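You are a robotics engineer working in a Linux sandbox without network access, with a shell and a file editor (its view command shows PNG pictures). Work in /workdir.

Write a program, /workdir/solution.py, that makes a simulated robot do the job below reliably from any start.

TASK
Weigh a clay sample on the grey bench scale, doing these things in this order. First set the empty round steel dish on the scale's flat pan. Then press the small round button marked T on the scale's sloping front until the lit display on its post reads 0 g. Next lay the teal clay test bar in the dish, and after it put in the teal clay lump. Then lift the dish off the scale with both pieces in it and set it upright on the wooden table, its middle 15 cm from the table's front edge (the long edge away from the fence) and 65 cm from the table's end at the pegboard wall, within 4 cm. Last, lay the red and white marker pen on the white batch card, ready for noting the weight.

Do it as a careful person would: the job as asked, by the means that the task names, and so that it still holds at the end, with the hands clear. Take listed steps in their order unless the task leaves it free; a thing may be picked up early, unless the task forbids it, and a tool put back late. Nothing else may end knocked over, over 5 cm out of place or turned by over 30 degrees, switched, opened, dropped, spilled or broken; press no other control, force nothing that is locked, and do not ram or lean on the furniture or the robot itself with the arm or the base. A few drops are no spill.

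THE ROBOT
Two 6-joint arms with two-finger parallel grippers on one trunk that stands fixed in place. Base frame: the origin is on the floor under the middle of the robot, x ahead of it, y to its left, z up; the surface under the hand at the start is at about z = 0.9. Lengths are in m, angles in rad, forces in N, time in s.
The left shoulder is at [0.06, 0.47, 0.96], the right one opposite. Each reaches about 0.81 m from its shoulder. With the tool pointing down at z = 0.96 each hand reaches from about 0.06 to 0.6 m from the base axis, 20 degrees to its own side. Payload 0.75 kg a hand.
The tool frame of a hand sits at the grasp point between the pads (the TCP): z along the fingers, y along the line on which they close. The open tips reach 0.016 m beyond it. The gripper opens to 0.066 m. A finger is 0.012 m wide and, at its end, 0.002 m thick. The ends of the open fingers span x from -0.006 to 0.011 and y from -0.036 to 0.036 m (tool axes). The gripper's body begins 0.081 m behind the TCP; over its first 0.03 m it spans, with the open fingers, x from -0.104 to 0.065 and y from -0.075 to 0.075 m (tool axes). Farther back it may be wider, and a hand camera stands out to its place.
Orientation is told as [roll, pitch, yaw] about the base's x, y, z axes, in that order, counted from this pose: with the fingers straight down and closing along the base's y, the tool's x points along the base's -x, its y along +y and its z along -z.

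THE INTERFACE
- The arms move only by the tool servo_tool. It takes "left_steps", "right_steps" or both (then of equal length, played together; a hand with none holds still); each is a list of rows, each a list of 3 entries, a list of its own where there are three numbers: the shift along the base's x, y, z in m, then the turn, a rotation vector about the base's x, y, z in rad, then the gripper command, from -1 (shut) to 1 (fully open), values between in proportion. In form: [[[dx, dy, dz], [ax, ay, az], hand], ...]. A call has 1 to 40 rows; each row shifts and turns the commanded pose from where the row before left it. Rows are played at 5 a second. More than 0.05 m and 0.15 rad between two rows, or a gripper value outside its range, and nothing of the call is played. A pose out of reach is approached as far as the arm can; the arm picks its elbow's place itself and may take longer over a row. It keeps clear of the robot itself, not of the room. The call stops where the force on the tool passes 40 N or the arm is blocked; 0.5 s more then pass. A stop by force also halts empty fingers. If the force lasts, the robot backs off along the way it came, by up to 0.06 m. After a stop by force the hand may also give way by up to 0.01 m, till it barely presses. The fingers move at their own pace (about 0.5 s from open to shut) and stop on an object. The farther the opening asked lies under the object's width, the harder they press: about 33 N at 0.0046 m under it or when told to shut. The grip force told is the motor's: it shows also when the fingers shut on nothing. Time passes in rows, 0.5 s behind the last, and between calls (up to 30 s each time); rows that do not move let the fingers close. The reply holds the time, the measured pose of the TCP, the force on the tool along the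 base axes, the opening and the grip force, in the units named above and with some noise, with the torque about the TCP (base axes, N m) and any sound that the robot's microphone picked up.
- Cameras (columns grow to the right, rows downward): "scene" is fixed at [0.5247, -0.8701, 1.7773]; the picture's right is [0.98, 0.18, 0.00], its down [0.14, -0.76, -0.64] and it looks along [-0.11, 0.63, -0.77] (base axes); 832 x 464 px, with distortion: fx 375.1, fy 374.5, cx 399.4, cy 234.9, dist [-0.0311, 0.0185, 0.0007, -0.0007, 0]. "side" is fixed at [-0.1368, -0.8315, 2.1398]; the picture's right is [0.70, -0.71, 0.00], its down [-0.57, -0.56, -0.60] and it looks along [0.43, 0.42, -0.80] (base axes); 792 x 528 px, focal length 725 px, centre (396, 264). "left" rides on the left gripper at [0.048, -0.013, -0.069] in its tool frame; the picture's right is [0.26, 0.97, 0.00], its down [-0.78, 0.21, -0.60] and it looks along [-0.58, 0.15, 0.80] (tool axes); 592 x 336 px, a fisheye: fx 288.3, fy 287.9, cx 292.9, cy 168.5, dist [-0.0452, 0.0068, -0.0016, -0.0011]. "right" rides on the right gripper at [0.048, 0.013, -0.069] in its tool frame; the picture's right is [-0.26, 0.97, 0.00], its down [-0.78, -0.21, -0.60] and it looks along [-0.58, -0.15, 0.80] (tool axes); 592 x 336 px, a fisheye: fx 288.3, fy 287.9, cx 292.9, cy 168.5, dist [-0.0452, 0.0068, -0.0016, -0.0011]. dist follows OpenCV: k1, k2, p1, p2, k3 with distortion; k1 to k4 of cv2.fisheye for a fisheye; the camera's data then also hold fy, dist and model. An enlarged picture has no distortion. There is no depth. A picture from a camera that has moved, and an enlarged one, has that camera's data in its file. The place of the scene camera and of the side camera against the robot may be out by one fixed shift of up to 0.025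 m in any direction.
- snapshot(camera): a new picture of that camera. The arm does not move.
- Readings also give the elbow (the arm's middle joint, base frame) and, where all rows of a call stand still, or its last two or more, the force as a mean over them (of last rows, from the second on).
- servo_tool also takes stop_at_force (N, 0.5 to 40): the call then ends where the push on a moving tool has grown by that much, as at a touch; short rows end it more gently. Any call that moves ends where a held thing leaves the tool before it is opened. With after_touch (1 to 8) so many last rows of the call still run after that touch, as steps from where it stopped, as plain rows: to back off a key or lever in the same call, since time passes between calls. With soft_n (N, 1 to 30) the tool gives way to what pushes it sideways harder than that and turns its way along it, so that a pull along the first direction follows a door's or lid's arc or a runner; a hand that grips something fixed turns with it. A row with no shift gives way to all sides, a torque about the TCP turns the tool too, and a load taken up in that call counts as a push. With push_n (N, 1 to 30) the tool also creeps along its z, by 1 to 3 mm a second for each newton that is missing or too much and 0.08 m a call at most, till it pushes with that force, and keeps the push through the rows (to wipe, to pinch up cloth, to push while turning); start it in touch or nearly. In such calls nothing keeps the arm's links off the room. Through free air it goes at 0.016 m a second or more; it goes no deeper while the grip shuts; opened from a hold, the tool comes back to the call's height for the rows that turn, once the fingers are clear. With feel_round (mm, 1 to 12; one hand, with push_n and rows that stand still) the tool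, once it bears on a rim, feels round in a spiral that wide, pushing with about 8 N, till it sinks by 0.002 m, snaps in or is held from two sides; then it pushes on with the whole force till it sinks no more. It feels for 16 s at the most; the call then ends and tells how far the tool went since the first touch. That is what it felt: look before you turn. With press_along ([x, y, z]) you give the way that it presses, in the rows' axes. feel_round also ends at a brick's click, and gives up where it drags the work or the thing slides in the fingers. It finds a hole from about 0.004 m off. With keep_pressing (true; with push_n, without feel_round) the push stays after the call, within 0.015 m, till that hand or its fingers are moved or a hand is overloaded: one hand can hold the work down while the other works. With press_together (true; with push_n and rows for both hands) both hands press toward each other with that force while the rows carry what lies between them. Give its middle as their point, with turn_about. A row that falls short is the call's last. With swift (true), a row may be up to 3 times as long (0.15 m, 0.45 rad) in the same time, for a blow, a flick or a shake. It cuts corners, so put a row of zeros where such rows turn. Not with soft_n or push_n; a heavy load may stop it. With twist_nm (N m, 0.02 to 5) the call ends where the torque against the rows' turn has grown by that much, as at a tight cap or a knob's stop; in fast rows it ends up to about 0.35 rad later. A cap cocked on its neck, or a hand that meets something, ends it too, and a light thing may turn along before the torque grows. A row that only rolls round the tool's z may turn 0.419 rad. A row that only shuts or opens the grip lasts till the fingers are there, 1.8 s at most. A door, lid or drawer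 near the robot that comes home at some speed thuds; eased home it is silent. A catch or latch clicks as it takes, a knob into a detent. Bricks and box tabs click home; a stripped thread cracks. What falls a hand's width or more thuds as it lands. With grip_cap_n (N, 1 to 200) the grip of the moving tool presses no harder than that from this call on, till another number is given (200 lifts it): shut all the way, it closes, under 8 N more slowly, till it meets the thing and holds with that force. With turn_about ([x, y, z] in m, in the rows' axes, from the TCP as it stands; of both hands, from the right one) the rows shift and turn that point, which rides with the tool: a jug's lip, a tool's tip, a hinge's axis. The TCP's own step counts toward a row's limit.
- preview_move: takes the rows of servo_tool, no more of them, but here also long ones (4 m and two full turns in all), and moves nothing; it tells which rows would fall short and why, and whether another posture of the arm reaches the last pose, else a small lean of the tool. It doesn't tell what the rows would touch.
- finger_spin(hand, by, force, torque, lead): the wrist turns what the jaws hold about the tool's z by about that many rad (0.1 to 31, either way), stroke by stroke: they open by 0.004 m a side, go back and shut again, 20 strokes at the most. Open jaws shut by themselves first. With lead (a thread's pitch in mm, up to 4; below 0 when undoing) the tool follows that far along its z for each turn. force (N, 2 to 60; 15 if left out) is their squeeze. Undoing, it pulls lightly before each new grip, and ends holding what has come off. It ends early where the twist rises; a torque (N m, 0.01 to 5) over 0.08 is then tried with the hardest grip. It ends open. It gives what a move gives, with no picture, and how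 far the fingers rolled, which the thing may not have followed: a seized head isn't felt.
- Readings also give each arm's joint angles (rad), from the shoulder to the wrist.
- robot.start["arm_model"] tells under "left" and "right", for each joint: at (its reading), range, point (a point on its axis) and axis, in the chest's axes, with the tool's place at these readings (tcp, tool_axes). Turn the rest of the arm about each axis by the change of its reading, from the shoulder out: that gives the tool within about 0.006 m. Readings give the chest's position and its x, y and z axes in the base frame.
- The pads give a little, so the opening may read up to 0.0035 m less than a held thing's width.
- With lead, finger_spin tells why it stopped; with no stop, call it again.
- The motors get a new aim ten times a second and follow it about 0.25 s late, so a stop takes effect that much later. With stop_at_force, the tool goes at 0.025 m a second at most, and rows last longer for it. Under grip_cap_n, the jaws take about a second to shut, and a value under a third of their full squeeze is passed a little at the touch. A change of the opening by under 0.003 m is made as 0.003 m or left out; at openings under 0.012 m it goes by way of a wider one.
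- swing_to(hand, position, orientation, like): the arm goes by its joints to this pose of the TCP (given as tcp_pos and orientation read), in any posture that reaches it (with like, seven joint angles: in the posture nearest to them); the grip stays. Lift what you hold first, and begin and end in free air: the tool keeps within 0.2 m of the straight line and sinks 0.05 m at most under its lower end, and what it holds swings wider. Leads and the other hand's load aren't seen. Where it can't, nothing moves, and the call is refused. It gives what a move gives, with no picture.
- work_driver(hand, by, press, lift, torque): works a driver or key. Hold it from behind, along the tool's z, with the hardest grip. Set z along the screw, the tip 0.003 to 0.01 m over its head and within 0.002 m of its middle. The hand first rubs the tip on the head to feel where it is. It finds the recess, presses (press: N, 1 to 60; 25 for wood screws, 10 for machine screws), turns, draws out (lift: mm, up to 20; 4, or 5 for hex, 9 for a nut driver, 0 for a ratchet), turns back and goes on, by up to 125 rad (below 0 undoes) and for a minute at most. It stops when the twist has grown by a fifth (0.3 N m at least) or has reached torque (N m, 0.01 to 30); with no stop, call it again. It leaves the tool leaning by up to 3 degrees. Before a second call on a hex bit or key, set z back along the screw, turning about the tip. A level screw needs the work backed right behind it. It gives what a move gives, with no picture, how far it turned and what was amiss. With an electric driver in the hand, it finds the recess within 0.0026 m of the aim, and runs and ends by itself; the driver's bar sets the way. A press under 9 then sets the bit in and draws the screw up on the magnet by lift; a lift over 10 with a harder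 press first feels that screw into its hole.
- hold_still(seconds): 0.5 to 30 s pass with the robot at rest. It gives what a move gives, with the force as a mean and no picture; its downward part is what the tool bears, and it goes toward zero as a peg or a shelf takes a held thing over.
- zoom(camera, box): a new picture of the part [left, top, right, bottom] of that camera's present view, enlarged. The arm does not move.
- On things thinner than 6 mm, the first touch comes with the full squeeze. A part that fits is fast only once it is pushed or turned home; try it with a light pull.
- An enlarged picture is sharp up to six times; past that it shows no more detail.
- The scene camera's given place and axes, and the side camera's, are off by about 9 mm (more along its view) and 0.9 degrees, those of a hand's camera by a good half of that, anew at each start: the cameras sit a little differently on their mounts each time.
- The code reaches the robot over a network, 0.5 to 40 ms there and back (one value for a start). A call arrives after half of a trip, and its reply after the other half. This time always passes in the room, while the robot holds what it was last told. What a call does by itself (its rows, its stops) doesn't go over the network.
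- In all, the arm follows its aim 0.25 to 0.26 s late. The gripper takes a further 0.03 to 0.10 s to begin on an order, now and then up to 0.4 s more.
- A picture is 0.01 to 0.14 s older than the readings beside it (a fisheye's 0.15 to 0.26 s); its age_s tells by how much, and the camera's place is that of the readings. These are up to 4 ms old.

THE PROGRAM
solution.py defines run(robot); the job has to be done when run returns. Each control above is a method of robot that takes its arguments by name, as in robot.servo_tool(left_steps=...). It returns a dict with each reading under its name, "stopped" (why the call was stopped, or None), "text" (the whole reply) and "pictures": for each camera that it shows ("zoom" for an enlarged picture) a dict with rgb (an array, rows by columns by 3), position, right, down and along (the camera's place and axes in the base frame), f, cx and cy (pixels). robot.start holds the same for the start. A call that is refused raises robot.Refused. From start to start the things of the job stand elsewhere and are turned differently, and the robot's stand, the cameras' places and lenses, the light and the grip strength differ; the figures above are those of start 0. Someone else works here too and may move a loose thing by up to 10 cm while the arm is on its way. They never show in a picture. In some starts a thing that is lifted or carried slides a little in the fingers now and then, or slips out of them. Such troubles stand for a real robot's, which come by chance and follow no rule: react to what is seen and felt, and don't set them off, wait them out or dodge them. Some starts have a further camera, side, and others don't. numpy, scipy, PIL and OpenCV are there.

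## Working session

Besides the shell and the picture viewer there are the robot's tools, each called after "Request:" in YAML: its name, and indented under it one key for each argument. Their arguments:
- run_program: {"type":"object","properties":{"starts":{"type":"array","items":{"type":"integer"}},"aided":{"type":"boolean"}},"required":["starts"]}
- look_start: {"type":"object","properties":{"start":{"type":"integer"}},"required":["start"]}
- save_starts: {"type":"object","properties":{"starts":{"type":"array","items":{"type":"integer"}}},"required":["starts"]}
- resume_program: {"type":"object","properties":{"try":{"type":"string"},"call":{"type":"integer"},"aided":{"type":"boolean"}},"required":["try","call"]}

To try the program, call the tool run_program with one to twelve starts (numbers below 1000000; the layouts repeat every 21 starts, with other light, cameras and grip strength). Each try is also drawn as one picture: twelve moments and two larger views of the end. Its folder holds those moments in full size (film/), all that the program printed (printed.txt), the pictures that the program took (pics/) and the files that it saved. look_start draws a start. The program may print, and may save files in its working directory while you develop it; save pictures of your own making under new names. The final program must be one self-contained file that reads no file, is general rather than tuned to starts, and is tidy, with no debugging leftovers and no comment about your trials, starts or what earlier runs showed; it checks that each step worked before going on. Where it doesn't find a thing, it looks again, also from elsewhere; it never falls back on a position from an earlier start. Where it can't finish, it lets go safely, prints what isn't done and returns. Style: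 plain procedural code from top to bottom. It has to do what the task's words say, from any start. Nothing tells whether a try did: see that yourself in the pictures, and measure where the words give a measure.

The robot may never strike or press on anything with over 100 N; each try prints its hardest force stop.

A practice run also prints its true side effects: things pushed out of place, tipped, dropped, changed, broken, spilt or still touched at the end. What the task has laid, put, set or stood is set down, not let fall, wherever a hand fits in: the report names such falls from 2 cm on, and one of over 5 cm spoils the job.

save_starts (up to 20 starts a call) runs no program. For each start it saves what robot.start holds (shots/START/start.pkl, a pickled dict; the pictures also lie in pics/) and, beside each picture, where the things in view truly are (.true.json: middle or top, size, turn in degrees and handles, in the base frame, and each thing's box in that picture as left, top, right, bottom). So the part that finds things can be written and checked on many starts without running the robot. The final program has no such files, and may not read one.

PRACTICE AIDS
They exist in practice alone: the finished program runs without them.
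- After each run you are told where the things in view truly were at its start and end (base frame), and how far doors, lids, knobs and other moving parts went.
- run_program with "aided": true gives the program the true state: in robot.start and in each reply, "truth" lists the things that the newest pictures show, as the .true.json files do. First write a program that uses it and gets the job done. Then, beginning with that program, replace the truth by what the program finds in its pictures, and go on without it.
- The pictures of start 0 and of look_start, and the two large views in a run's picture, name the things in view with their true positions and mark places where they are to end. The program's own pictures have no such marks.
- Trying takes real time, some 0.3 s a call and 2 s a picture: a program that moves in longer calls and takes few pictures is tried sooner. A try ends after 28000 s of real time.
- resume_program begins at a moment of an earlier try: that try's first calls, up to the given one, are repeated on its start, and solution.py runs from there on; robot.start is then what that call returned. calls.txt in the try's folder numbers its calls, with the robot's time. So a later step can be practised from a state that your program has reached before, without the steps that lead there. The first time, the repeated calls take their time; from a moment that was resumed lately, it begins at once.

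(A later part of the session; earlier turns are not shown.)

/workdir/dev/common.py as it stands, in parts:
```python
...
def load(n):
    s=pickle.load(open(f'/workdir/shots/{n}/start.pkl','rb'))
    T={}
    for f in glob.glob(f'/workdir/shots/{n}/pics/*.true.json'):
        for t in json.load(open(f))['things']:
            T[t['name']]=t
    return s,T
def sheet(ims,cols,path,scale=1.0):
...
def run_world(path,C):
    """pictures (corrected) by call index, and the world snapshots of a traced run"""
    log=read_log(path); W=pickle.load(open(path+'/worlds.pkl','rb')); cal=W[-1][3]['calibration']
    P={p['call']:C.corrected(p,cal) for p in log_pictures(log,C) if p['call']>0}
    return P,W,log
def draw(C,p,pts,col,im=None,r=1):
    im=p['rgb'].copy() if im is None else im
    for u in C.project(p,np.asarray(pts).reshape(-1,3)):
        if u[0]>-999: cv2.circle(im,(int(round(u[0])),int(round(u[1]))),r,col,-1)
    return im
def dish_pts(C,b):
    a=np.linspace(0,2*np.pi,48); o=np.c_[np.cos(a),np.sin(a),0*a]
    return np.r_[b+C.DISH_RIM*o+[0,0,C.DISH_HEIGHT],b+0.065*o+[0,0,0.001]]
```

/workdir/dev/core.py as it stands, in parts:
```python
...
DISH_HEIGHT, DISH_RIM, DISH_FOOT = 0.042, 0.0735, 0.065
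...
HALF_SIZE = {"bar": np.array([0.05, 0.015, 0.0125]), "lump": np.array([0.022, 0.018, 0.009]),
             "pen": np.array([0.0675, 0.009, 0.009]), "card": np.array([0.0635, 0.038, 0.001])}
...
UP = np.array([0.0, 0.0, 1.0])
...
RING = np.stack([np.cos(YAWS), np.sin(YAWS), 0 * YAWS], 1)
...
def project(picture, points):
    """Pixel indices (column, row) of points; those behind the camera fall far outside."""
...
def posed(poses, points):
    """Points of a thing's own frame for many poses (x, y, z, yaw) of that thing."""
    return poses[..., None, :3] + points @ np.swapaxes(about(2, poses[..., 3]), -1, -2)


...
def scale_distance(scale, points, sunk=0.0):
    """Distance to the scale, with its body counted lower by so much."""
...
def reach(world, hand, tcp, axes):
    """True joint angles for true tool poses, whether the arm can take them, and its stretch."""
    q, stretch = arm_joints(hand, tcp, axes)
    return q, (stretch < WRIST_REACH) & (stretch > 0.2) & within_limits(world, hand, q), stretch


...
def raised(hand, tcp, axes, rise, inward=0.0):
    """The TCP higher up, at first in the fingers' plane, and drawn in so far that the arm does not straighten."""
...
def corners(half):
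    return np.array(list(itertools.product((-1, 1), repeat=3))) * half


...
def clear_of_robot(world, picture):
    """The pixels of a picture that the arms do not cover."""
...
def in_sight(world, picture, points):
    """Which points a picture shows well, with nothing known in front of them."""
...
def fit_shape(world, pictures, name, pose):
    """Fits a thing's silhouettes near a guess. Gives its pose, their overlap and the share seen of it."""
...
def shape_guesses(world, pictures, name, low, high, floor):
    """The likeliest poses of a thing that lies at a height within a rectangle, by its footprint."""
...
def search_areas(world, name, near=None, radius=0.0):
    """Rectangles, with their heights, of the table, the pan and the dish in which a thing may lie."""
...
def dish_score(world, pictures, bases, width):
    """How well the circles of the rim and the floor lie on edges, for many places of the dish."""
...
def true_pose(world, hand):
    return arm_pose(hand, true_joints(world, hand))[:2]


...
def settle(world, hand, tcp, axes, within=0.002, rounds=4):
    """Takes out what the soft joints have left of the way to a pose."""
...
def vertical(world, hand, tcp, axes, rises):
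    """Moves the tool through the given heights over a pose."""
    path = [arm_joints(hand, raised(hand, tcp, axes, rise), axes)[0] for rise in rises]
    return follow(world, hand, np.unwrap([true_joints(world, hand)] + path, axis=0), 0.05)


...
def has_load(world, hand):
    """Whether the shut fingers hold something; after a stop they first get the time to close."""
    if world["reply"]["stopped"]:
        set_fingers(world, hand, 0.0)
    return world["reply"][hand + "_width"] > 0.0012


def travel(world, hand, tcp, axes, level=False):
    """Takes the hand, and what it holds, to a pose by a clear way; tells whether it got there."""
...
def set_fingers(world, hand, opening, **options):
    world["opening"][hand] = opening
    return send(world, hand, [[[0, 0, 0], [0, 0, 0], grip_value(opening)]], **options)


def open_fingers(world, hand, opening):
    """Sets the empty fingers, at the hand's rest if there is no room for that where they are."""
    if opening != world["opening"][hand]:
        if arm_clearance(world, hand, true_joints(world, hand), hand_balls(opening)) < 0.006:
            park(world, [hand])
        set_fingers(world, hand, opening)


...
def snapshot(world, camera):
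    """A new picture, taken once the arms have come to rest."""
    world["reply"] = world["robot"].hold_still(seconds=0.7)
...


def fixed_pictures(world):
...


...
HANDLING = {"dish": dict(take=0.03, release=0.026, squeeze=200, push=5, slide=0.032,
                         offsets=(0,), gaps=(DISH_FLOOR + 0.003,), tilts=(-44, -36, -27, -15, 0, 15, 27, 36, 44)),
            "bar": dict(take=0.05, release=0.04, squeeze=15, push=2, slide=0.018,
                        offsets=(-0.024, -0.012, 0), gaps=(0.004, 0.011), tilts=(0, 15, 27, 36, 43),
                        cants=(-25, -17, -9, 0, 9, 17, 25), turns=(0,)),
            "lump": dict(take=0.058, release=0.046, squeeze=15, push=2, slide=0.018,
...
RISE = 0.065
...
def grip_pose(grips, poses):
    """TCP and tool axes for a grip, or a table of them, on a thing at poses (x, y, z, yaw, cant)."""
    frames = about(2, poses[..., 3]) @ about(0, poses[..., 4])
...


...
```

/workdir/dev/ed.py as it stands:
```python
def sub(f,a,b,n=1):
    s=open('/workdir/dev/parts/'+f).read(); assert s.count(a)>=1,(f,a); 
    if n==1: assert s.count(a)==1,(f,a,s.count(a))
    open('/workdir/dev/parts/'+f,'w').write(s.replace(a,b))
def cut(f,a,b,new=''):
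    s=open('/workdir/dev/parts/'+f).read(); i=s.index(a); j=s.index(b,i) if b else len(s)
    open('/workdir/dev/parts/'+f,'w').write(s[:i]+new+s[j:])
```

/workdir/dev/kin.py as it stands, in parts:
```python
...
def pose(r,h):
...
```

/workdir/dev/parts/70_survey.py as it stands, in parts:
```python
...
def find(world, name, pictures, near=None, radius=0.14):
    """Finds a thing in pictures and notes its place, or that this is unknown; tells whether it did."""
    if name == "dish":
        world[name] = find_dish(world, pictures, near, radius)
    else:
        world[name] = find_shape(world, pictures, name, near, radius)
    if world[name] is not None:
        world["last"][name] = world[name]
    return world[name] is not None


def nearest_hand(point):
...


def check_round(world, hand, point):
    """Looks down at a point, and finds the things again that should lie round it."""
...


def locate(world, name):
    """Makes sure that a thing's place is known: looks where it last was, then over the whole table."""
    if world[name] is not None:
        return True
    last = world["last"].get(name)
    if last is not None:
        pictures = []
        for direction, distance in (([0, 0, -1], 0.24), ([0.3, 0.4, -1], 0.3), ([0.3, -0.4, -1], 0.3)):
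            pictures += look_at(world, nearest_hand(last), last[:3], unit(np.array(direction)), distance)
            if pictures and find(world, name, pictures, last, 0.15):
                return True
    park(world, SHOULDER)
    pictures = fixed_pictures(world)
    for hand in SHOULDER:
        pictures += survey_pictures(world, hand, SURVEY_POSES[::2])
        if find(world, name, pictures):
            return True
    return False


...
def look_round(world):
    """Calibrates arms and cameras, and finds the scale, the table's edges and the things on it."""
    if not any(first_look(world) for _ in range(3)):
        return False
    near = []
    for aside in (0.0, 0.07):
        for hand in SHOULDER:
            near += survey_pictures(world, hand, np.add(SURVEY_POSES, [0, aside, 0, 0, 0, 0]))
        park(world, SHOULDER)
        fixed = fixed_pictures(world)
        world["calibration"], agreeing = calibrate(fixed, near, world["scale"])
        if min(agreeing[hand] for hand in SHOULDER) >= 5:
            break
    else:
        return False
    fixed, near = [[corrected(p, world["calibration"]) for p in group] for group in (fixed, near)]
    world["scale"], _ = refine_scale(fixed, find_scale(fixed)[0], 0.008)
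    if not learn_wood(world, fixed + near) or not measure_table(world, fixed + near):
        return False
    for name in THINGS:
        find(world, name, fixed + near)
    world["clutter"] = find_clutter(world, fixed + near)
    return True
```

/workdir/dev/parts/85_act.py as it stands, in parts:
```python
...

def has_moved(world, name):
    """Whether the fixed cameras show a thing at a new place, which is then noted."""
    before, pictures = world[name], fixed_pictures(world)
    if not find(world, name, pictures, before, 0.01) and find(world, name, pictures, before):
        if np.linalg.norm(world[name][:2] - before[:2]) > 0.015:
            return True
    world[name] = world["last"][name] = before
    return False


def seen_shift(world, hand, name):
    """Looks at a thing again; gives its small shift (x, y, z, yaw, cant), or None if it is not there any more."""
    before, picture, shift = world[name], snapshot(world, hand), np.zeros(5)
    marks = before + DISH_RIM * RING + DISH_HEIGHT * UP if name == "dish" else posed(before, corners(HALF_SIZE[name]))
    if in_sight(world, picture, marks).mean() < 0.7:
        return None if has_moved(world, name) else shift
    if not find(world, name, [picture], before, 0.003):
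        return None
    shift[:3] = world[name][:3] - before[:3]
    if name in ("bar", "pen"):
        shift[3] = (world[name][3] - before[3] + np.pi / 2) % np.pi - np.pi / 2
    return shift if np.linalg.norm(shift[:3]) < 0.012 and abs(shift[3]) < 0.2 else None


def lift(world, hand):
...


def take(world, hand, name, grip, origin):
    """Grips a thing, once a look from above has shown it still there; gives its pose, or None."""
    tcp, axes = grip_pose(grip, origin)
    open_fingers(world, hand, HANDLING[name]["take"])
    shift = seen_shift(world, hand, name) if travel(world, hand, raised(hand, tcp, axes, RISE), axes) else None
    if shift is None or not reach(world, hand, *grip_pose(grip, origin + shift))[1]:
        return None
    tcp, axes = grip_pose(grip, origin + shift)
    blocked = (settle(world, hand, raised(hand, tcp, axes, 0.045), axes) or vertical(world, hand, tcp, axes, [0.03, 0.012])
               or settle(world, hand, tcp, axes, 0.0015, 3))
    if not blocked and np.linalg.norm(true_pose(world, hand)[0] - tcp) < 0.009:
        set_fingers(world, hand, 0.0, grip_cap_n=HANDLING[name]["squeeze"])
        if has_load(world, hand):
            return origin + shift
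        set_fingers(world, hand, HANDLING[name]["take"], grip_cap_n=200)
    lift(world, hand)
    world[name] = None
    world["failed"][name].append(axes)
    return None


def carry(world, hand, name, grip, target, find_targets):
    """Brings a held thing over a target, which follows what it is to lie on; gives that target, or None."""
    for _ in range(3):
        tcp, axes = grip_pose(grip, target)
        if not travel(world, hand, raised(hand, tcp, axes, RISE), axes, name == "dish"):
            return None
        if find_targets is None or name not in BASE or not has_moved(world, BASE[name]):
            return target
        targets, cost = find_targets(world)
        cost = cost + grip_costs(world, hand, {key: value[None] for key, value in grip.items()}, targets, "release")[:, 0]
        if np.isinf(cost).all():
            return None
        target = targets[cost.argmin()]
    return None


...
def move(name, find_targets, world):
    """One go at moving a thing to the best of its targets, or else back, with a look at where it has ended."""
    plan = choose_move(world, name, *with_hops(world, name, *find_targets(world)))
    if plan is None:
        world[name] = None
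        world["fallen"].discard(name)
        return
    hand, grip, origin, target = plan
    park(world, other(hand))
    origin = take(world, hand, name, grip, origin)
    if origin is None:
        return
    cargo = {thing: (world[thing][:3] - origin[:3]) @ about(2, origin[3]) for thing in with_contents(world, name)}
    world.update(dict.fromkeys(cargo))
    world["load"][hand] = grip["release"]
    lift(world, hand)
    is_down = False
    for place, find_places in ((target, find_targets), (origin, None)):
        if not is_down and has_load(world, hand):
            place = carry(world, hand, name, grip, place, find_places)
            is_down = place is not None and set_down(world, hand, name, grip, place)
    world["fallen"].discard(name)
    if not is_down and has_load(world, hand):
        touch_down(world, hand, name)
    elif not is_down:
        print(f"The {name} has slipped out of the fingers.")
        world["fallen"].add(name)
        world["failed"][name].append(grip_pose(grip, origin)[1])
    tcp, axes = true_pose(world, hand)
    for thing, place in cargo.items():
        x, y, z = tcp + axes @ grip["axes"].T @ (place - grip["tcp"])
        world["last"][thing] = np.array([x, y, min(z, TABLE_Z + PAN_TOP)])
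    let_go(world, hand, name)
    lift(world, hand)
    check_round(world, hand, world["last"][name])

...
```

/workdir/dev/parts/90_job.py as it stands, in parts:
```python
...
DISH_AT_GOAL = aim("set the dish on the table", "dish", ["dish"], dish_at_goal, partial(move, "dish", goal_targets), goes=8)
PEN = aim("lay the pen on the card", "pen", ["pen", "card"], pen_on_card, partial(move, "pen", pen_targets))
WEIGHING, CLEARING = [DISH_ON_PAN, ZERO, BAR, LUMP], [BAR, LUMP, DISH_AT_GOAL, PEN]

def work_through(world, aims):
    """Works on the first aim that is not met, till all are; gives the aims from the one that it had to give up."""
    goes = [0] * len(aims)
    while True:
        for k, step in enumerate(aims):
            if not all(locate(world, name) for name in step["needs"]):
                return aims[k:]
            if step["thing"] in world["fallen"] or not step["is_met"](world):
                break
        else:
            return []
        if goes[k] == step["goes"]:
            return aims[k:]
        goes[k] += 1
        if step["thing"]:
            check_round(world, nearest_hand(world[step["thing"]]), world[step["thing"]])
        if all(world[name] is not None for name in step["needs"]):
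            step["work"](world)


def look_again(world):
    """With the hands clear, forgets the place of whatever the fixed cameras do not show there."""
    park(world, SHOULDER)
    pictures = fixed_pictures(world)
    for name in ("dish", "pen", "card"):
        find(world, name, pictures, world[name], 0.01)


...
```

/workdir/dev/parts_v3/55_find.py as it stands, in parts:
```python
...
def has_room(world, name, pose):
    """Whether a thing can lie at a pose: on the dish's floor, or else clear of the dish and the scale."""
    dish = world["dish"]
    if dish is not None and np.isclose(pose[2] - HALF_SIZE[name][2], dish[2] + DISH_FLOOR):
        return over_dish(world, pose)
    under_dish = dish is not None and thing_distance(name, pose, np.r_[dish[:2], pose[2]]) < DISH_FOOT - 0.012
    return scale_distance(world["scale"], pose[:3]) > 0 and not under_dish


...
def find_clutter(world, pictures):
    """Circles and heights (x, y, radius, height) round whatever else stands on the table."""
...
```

```bash
cd /workdir/dev; export OMP_NUM_THREADS=1; cat > t67.py <<'E'
from common import *
import core as C,sys
ims=[]
P,W,log=run_world('/workdir/runs/024_start226',C)
for c,ph in ((252,(0.5526,0.0151,1.005)),(268,(0.57,0.0539,1.005))):
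    w=[x for x in W if x[0]==c][0][3]; p=P[c]; ph=np.array(ph)
    print(c,C.dish_score(w,[p],np.array([ph,w['dish']]),0.0008),[C.in_sight(w,p,b+C.DISH_RIM*C.RING+C.DISH_HEIGHT*C.UP).mean() for b in (ph,w['dish'])])
    im=(p['rgb']*(0.5+0.5*C.clear_of_robot(w,p))[...,None]).astype(np.uint8); im[...,2]=p['rgb'][...,2]
    im=draw(C,p,dish_pts(C,ph),(255,0,0),im,0); im=draw(C,p,dish_pts(C,w['dish']),(0,255,0),im,0)
    u=C.project(p,ph).astype(int); ims.append(cv2.resize(im[max(u[1]-110,0):u[1]+110,max(u[0]-130,0):u[0]+130],(520,440)))
P,W,log=run_world('/workdir/runs/024_start10',C)
w=[x for x in W if x[0]==56 and x[2][0]=='bar'][0][3]
S=[p for c,p in P.items() if 4<c<56]; S=[p for p in S if p['camera']!='scene']+[p for p in S if p['camera']=='scene'][-1:]
S=[p for p in S if p['call']<54]
for low,high,floor in C.search_areas(w,'bar'):
    for g in C.shape_guesses(w,S,'bar',low,high,floor):
        sharp = sorted(S, key=lambda p: np.linalg.norm(p["position"] - g[:3]) / p["f"])
        sharp = [p for p in sharp if C.in_sight(w, p, C.posed(g, C.corners(C.HALF_SIZE['bar']) / 2)).mean() > 0.4]
        print(g,[(p['call'],p['camera']) for p in sharp[:3]],C.fit_shape(w,sharp[:3],'bar',g))
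        if g[1]>0.6:
            p=sharp[0]; im=draw(C,p,C.posed(g,C.corners(C.HALF_SIZE['bar'])),(255,0,0)); ims.append(cv2.resize(im,(520,440)))
sheet(ims,3,'/workdir/view/a.png')
E
python t67.py
```

```text
252 [0.299 0.246] [np.float64(0.4166666666666667), np.float64(0.3333333333333333)]
268 [0.309 0.252] [np.float64(0.5833333333333334), np.float64(0.3333333333333333)]
[ 0.57  -0.294  0.912  2.932] [(44, 'right'), (47, 'right'), (41, 'right')] (array([ 0.564, -0.294,  0.912,  2.899]), np.float64(0.8053734779127387), np.float64(1.0))
[0.234 0.759 0.912 1.676] [(27, 'left')] (array([0.216, 0.741, 0.912, 1.357]), np.float64(0.8206558285718306), np.float64(0.9477026522226373))
[0.234 0.81  0.912 1.257] [(27, 'left')] (array([0.216, 0.792, 0.912, 1.382]), np.float64(0.7786176820826008), np.float64(0.6072815533980582))
```

View /workdir/view/a.png

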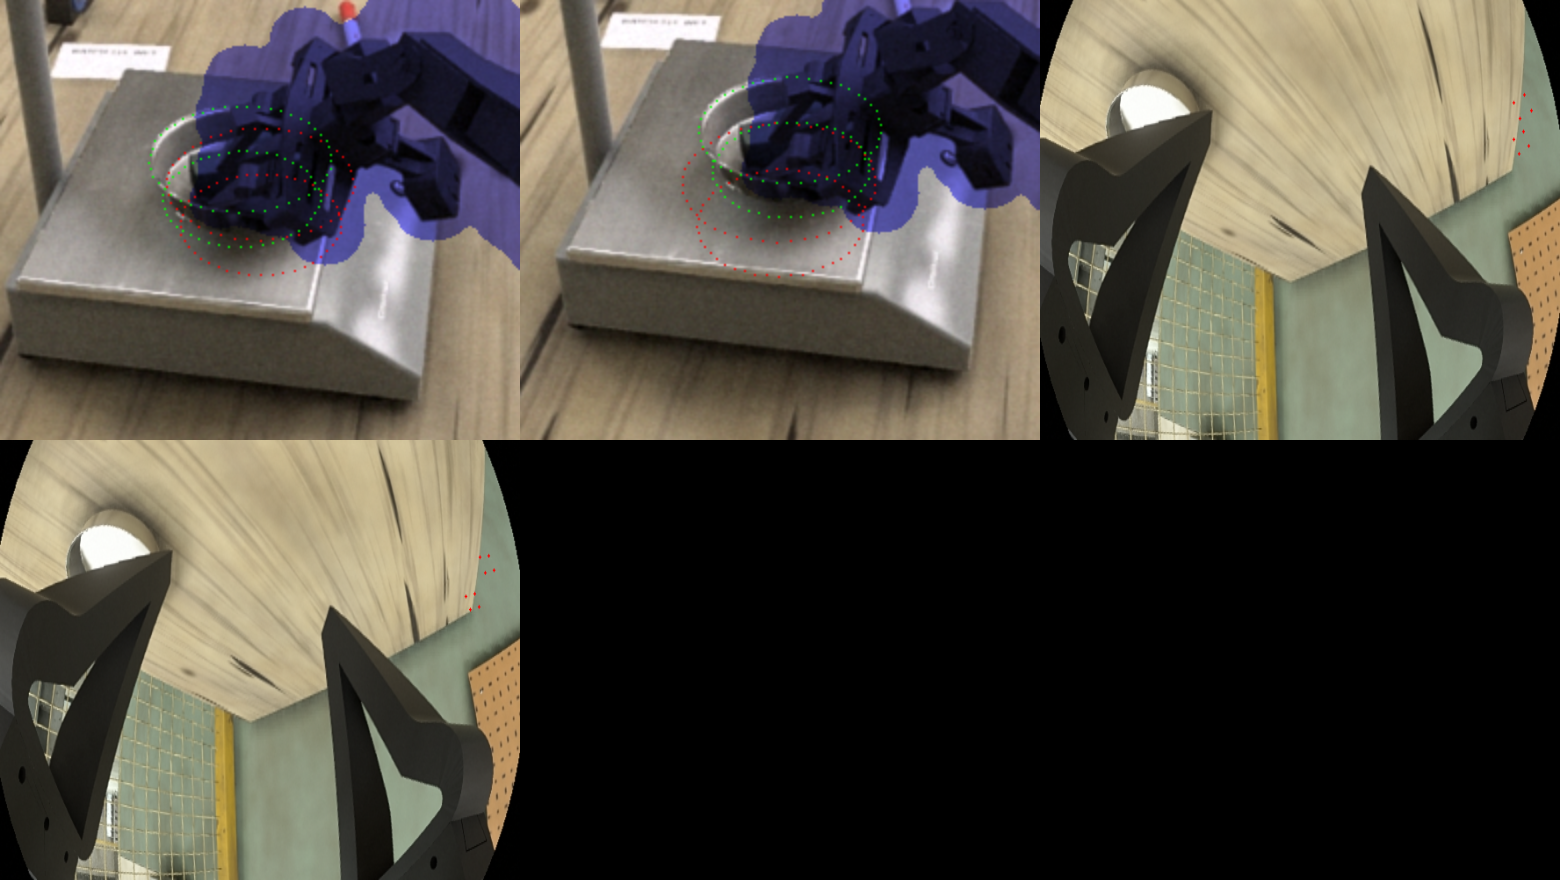

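```bash
cd /workdir/dev; export OMP_NUM_THREADS=1; python - <<'E'
from ed import *
sub('55_find.py','''    """Whether a thing can lie at a pose: on the dish's floor, or else clear of the dish and the scale."""''','''    """Whether a thing can lie at a pose: on the dish's floor, or else clear of the dish, the scale and the edge."""''')
sub('55_find.py','return scale_distance(world["scale"], pose[:3]) > 0 and not under_dish','return scale_distance(world["scale"], pose[:3]) > 0 and pose[0] > world["front"] + 0.015 and not under_dish')
cut('85_act.py','def has_moved(','    if not find(world, name, [picture], before, 0.003)','''def well_seen(world, name, pictures):
    """Whether one of the pictures has a free view of the place where a thing is noted."""
    place = world[name]
    marks = place + DISH_RIM * RING + DISH_HEIGHT * UP if name == "dish" else posed(place, corners(HALF_SIZE[name]))
    return any(in_sight(world, picture, marks).mean() > 0.7 for picture in pictures)


def has_moved(world, name):
    """Whether the fixed cameras show a thing at a new place, which is then noted."""
    before, pictures = world[name], fixed_pictures(world)
    if not find(world, name, pictures, before, 0.01) and find(world, name, pictures, before):
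        if np.linalg.norm(world[name][:2] - before[:2]) > 0.015 and well_seen(world, name, pictures):
            return True
    world[name] = world["last"][name] = before
    return False


def seen_shift(world, hand, name):
    """Looks at a thing again; gives its small shift (x, y, z, yaw, cant), or None if it is not there any more."""
    before, picture, shift = world[name], snapshot(world, hand), np.zeros(5)
    if not well_seen(world, name, [picture]):
        return None if has_moved(world, name) else shift
''')
cut('85_act.py','def take(','def carry(','''def take(world, hand, name, grip, origin):
    """Grips a thing, once a look from above has shown it still there; gives its pose, or None."""
    tcp, axes = grip_pose(grip, origin)
    open_fingers(world, hand, HANDLING[name]["take"])
    shift = seen_shift(world, hand, name) if travel(world, hand, raised(hand, tcp, axes, RISE), axes) else None
    if shift is None or not reach(world, hand, *grip_pose(grip, origin + shift))[1]:
        return None
    tcp, axes = grip_pose(grip, origin + shift)
    blocked = (settle(world, hand, raised(hand, tcp, axes, 0.045), axes) or vertical(world, hand, tcp, axes, [0.03, 0.012])
               or settle(world, hand, tcp, axes, 0.0015, 3))
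    if not blocked and np.linalg.norm(true_pose(world, hand)[0] - tcp) < 0.009:
        set_fingers(world, hand, 0.0, grip_cap_n=HANDLING[name]["squeeze"])
        if has_load(world, hand):
            return origin + shift
        set_fingers(world, hand, HANDLING[name]["take"], grip_cap_n=200)
    lift(world, hand)
    return None


''')
sub('85_act.py','''    origin = take(world, hand, name, grip, origin)
    if origin is None:
        return
''','''    way = grip_pose(grip, origin)[1]
    origin = take(world, hand, name, grip, origin)
    if origin is None:
        world[name] = None
        world["failed"][name].append(way)
        return
''')
sub('85_act.py','world["failed"][name].append(grip_pose(grip, origin)[1])','world["failed"][name].append(way)')
sub('70_survey.py','''def locate(world, name):''','''def confirm(world, name):
    """Checks from close by that a thing is where it is noted."""
    if world[name] is not None:
        check_round(world, nearest_hand(world[name]), world[name])


def locate(world, name):''')
sub('70_survey.py','''    world["clutter"] = find_clutter(world, fixed + near)
''','''    world["clutter"] = find_clutter(world, fixed + near)
    for name in ("bar", "lump"):
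        confirm(world, name)
        locate(world, name)
''')
cut('90_job.py','def work_through(','def look_again(','''def open_aims(world, aims):
    """The aims from the first one on that is not met, or whose things are not to be found."""
    for k, step in enumerate(aims):
        if not all(locate(world, name) for name in step["needs"]):
            return aims[k:]
        if step["thing"] in world["fallen"] or not step["is_met"](world):
            return aims[k:]
    return []


def work_through(world, aims):
    """Works on the first aim that is not met, till all are; gives the aims that it had to give up."""
    goes = {step["words"]: step["goes"] for step in aims}
    left = open_aims(world, aims)
    while left and goes[left[0]["words"]] and all(world[name] is not None for name in left[0]["needs"]):
        step = left[0]
        goes[step["words"]] -= 1
        for name in step["needs"]:
            confirm(world, name)
        if open_aims(world, aims)[:1] == [step] and all(world[name] is not None for name in step["needs"]):
            step["work"](world)
        left = open_aims(world, aims)
    return left


''')
sub('90_job.py','["pen", "card"], pen_on_card','["card", "pen"], pen_on_card')
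E
./build.sh; cat parts/90_job.py | sed -n 1,85p
```

```text
# ---------------------------------------------------------------- the job

def dish_on_pan(world):
    return bool(on_pan(world, world["dish"], 0.03 if world["tared"] else 0.0))


def set_dish_on_pan(world):
    """Moves the dish, from hand to hand if need be, to a spot on the pan where it can be filled."""
    for _ in range(4):
        spots, costs = dish_spots(world)
        finish = pan_cost(world, spots, costs)
        to_go = dish_routes(costs, contents_cost(world), finish)
        if finish[0] < to_go[0, 0] + 3 and "dish" not in world["fallen"]:
            return
        move("dish", lambda _: dish_targets(spots, to_go), world)
        if not locate(world, "dish"):
            return


def bar_in_dish(world):
    ends = posed(world["bar"], corners(HALF_SIZE["bar"]))
    return (np.linalg.norm(ends[:, :2] - world["dish"][:2], axis=1) < DISH_RIM).all()


def dish_at_goal(world):
    return np.linalg.norm(world["dish"] - goal_place(world)) < 0.027


def pen_on_card(world):
    offset = (world["pen"][:3] - world["card"][:3]) @ about(2, world["card"][3])
    return (np.abs(offset[:2]) < HALF_SIZE["card"][:2] - 0.01).all()


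def lump_in_dish(world):
    return in_dish(world, "lump")


def is_tared(world):
    return world["tared"]


def aim(words, thing, needs, is_met, work, goes=6):
    """A step of the job: the thing that it moves, the things whose places it needs, its check and its work."""
    return dict(words=words, thing=thing, needs=needs, is_met=is_met, work=work, goes=goes)


DISH_ON_PAN = aim("set the dish on the pan", "dish", ["dish"], dish_on_pan, set_dish_on_pan)
ZERO = aim("set the display to 0 g", None, [], is_tared, tare, goes=1)
BAR = aim("lay the bar in the dish", "bar", ["dish", "bar"], bar_in_dish, partial(move, "bar", bar_targets))
LUMP = aim("put the lump in the dish", "lump", ["dish", "lump"], lump_in_dish, partial(move, "lump", lump_targets))
DISH_AT_GOAL = aim("set the dish on the table", "dish", ["dish"], dish_at_goal, partial(move, "dish", goal_targets), goes=8)
PEN = aim("lay the pen on the card", "pen", ["card", "pen"], pen_on_card, partial(move, "pen", pen_targets))
WEIGHING, CLEARING = [DISH_ON_PAN, ZERO, BAR, LUMP], [BAR, LUMP, DISH_AT_GOAL, PEN]


def open_aims(world, aims):
    """The aims from the first one on that is not met, or whose things are not to be found."""
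    for k, step in enumerate(aims):
        if not all(locate(world, name) for name in step["needs"]):
            return aims[k:]
        if step["thing"] in world["fallen"] or not step["is_met"](world):
            return aims[k:]
    return []


def work_through(world, aims):
    """Works on the first aim that is not met, till all are; gives the aims that it had to give up."""
    goes = {step["words"]: step["goes"] for step in aims}
    left = open_aims(world, aims)
    while left and goes[left[0]["words"]] and all(world[name] is not None for name in left[0]["needs"]):
        step = left[0]
        goes[step["words"]] -= 1
        for name in step["needs"]:
            confirm(world, name)
        if open_aims(world, aims)[:1] == [step] and all(world[name] is not None for name in step["needs"]):
            step["work"](world)
        left = open_aims(world, aims)
    return left


def look_again(world):
    """With the hands clear, forgets the place of whatever the fixed cameras do not show there."""
    park(world, SHOULDER)
    pictures = fixed_pictures(world)
    for name in ("dish", "pen", "card"):
```

```bash
cd /workdir/dev; export OMP_NUM_THREADS=1; grep -A3 look_round ../runs/024_start10/notes.txt | cut -c1-200 | head -4; python - <<'E'
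from ed import *
sub('70_survey.py','''        world["last"][name] = world[name]
    return world[name] is not None
''','''        world["last"][name] = world[name]
        world["clutter"] = [c for c in world["clutter"] if np.linalg.norm(c[:2] - world[name][:2]) > 0.035]
    return world[name] is not None
''')
E
python - <<'E'
import pickle,glob,numpy as np
for r in sorted(glob.glob('/workdir/runs/02[124]_*')):
    W=pickle.load(open(r+'/worlds.pkl','rb'))
    if W: print(r[-12:],[tuple(np.round(c[:3],2).tolist()) for c in W[-1][3]['clutter']], round(W[-1][3]['end'],2))
E
```

```text
 56  264s look_round (from 0) scale [ 0.5736 -0.0177 -0.0048] front 0.22400000000000014 end 0.9210000000000013 clutter [[ 0.854  -0.457   0.0595  0.085 ]
 [ 0.566  -0.297   0.0544  0.085 ]]
 57  282s travel (from 56) True off mm [ 0.6  3.4 -1.7] deg [0.9 1.9 1.1] force [-8.   0.8  0.4]
 59  286s find (from 59) dish [0.7311 0.3564 0.9   ] err mm [12.1 -6.6] TRUE [0.719, 0.363, 0.921] yaw 167.0 tilt 0
s/021_start0 [(0.76, -0.7, 0.05)] 0.69
s/021_start1 [(0.82, -0.55, 0.04)] 0.84
/021_start10 [(0.85, -0.46, 0.05)] 0.92
/021_start14 [(0.91, -0.54, 0.04)] 0.83
/021_start17 [(0.9, -0.49, 0.04)] 0.89
s/021_start2 [(0.78, -0.66, 0.05)] 0.83
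s/021_start3 [(0.78, -0.55, 0.04)] 0.94
s/021_start4 [(0.95, -0.51, 0.05)] 0.88
s/021_start5 [(0.88, -0.61, 0.07)] 0.78
s/021_start6 [(0.82, -0.52, 0.05)] 0.93
s/021_start7 [(0.89, -0.46, 0.05)] 0.93
s/021_start9 [(0.78, -0.5, 0.04)] 0.83
022_start214 [(0.94, -0.5, 0.05)] 0.88
022_start215 [(0.88, -0.61, 0.08)] 0.78
022_start217 [(0.92, -0.56, 0.04), (0.89, -0.47, 0.06)] 0.94
022_start218 [(0.79, -0.51, 0.06)] 0.98
022_start221 [(0.85, -0.56, 0.07)] 0.89
022_start225 [(0.74, -0.42, 0.06), (0.53, -0.1, 0.05)] 0.98
022_start228 [(0.87, -0.45, 0.06)] 0.94
022_start229 [(0.82, -0.57, 0.03)] 1.0
022_start230 [(0.87, -0.73, 0.05), (0.82, -0.7, 0.03)] 0.79
/024_start10 [(0.85, -0.46, 0.06), (0.57, -0.3, 0.05)] 0.92
/024_start13 [(0.82, -0.45, 0.04)] 0.93
024_start222 [(0.78, -0.42, 0.05)] 0.93
024_start223 [(0.83, -0.45, 0.06)] 0.93
024_start225 [(0.75, -0.42, 0.04), (0.7, -0.39, 0.03), (0.46, -0.59, 0.04)] 0.98
024_start226 [(1.01, -0.59, 0.03), (0.9, -0.49, 0.08)] 0.93
_start900000 [(0.8, -0.55, 0.06)] 0.94
_start900002 [(0.89, -0.61, 0.08)] 0.78
_start900003 [(0.87, -0.52, 0.05), (0.81, -0.51, 0.03)] 0.94
_start900005 [(0.78, -0.51, 0.04)] 0.98
_start900013 [(0.89, -0.49, 0.07)] 0.93
_start900019 [(0.91, 0.43, 0.06), (0.81, -0.54, 0.03)] 0.83
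```

```bash
cd /workdir/dev; ls; cat build.sh; cat rec.py; wc -l parts/*.py
```

```text
D.pkl
_w.py
build.sh
common.py
core.py
e1.py
e1b.py
ed.py
elib.py
exp1.py
exp2.py
exp3.py
fit.pkl
kin.py
layouts.pkl
lin.pkl
mkexp.py
nt.sh
parts
parts_v1
parts_v2
parts_v3
rec.py
reg.py
sh.py
t1.py
t10.py
t11.py
t12.py
t13.py
t14.py
t15.py
t16.py
t17.py
t18.py
t19.py
t2.py
t20.py
t21.py
t22.py
t23.py
t24.py
t25.py
t26.py
t27.py
t28.py
t29.py
t3.py
t30.py
t31.py
t4.py
t40.py
t41.py
t42.py
t43.py
t44.py
t45.py
t46.py
t47.py
t48.py
t49.py
t5.py
t50.py
t51.py
t52.py
t53.py
t54.py
t55.py
t56.py
t57.py
t58.py
t59.py
t6.py
t60.py
t61.py
t62.py
t63.py
t64.py
t65.py
t66.py
t67.py
t7.py
t8.py
t9.py
#!/bin/bash
cd /workdir/dev; cat parts/[0-9]*.py > core.py
if [ -n "$1" ]; then cat core.py "$@" > ../solution.py; fi


# ---- development only
import pickle, time, sys, traceback
np.set_printoptions(precision=4,suppress=True,linewidth=200)
TRUE_NAMES=dict(bar='clay test bar',lump='clay lump',pen='marker pen',card='batch card',dish='steel parts dish')
NO_SIDE=True
class Recorder:
    def __init__(self, robot):
        if NO_SIDE: robot.start['pictures'].pop('side',None)
        self.robot=robot; self.start=robot.start; self.Refused=robot.Refused; self.log=[('start',{},self.slim(robot.start))]; self.notes=[]; self.truth={}; self.worlds=[]; self.t0=time.time()
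    def slim(self,r):
        r=dict(r); r.pop('text',None)
        r['pictures']={k:dict(p,rgb=cv2.imencode('.png',p['rgb'])[1]) for k,p in r.get('pictures',{}).items()}
        return r
    def note(self,*a): self.notes.append('%3d %4.0fs '%(len(self.log)-1,time.time()-self.t0)+' '.join(str(x) for x in a))
    def __getattr__(self,name):
        def call(**kw):
            r=getattr(self.robot,name)(**kw); self.log.append((name,kw,self.slim(r)))
            for t in r.get('truth',[]) or []: self.truth[t['name']]=t
            if r.get('stopped'): self.note('STOPPED',r['stopped'])
            for k,v in r.items():
                if 'reach' in k or 'sound' in k or 'heard' in k: self.note('!!',k,v)
            return r
        return call
    def save(self):
        pickle.dump(self.log,open('log.pkl','wb')); open('notes.txt','w').write('\n'.join(self.notes)+'\n'); pickle.dump(self.worlds,open('worlds.pkl','wb'))
def _trace(fn,describe):
    inner=globals()[fn]
    def outer(world,*a,**k):
        R=world['robot']; n=len(R.log)-1
        if fn in('find','find_button','display_reads_zero','choose_move'): R.worlds.append((n,fn,[x for x in a if isinstance(x,(str,float,np.ndarray)) and np.size(x)<10],{key:(dict(v) if isinstance(v,dict) else v) for key,v in world.items() if key not in('robot','reply','fixed')}))
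        out=inner(world,*a,**k)
        try: R.note(fn,'(from %d)'%n,describe(world,out,*a,**k))
        except Exception as e: R.note(fn,'describe failed',repr(e))
        return out
    outer.__name__=fn; globals()[fn]=outer
def _find(w,out,name,pictures,near=None,radius=0):
    t=w['robot'].truth.get(TRUE_NAMES[name])
    err='' if not t or not out else 'err mm %s'%np.round((w[name][:2]-t['centre'][:2])*1000,1)+(' yaw %.0f'%((np.degrees(w[name][3])-t['yaw']+90)%180-90) if name!='dish' else '')
    return '%s %s %s'%(name,w[name],err)+(' TRUE %s yaw %s tilt %s'%(t['centre'],t['yaw'],t.get('tilt')) if t else '')
def _move(w,out,name,*a):
    if out is None: return name+' NONE'
    hand,grip,o,t=out
    return '%s %s tilt %.0f roll %d tcp %s stretch %.3f/%.3f from %s to %s'%(name,hand,np.degrees(np.arccos(-grip['axes'][2,2])),grip['axes'][1,1]<0,grip['tcp'],*[reach(w,hand,*grip_pose(grip,p))[2] for p in (o,t)],o,t)
def _err(w,out,hand,tcp,axes,*a):
    p,f=true_pose(w,hand); return '%s off mm %s deg %s force %s'%(out,np.round((p-tcp)*1000,1),np.round(np.degrees(turn_vector(f@axes.T)),1),np.round(w['reply'][hand+'_force'],1))
_trace('find',_find); _trace('choose_move',_move); _trace('settle',_err); _trace('travel',_err)
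_trace('press_on',lambda w,out,hand,way,force:'%s way %s push %s tcp %s force %s width %.4f'%(out,np.round(unit(way),2),force,true_pose(w,hand)[0],np.round(w['reply'][hand+'_force'],1),w['reply'][hand+'_width']))
_trace('has_moved',lambda w,out,name:(name,out)); _trace('set_down',lambda w,out,hand,name,grip,target:'%s z over %.4f'%(out,true_pose(w,hand)[0][2]-grip_pose(grip,target)[0][2]))
_trace('first_look',lambda w,out:(out,w['scale']))
_trace('set_fingers',lambda w,out,hand,opening,**k:'%.3f -> %.4f force %.1f'%(opening,w['reply'][hand+'_width'],w['reply'][hand+'_gripper_force']))
_trace('look_round',lambda w,out:'scale %s front %s end %s clutter %s'%(w['scale'],w.get('front'),w['end'],np.array(w['clutter'])))
for _n in ('find_button','display_reads_zero'):
    if _n in globals(): _trace(_n,lambda w,out,*a:out)
_run=run
def run(robot):
    robot=Recorder(robot)
    try: _run(robot)
    except Exception: print(traceback.format_exc()[-900:])
    finally: robot.save()
   30 parts/00_head.py
   82 parts/10_kin.py
   85 parts/20_cam.py
   58 parts/22_edges.py
   73 parts/25_scale.py
  206 parts/30_cal.py
  167 parts/50_clear.py
  284 parts/55_find.py
  139 parts/60_move.py
  163 parts/70_survey.py
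  305 parts/80_plan.py
  224 parts/85_act.py
  109 parts/90_job.py
 1925 total
```

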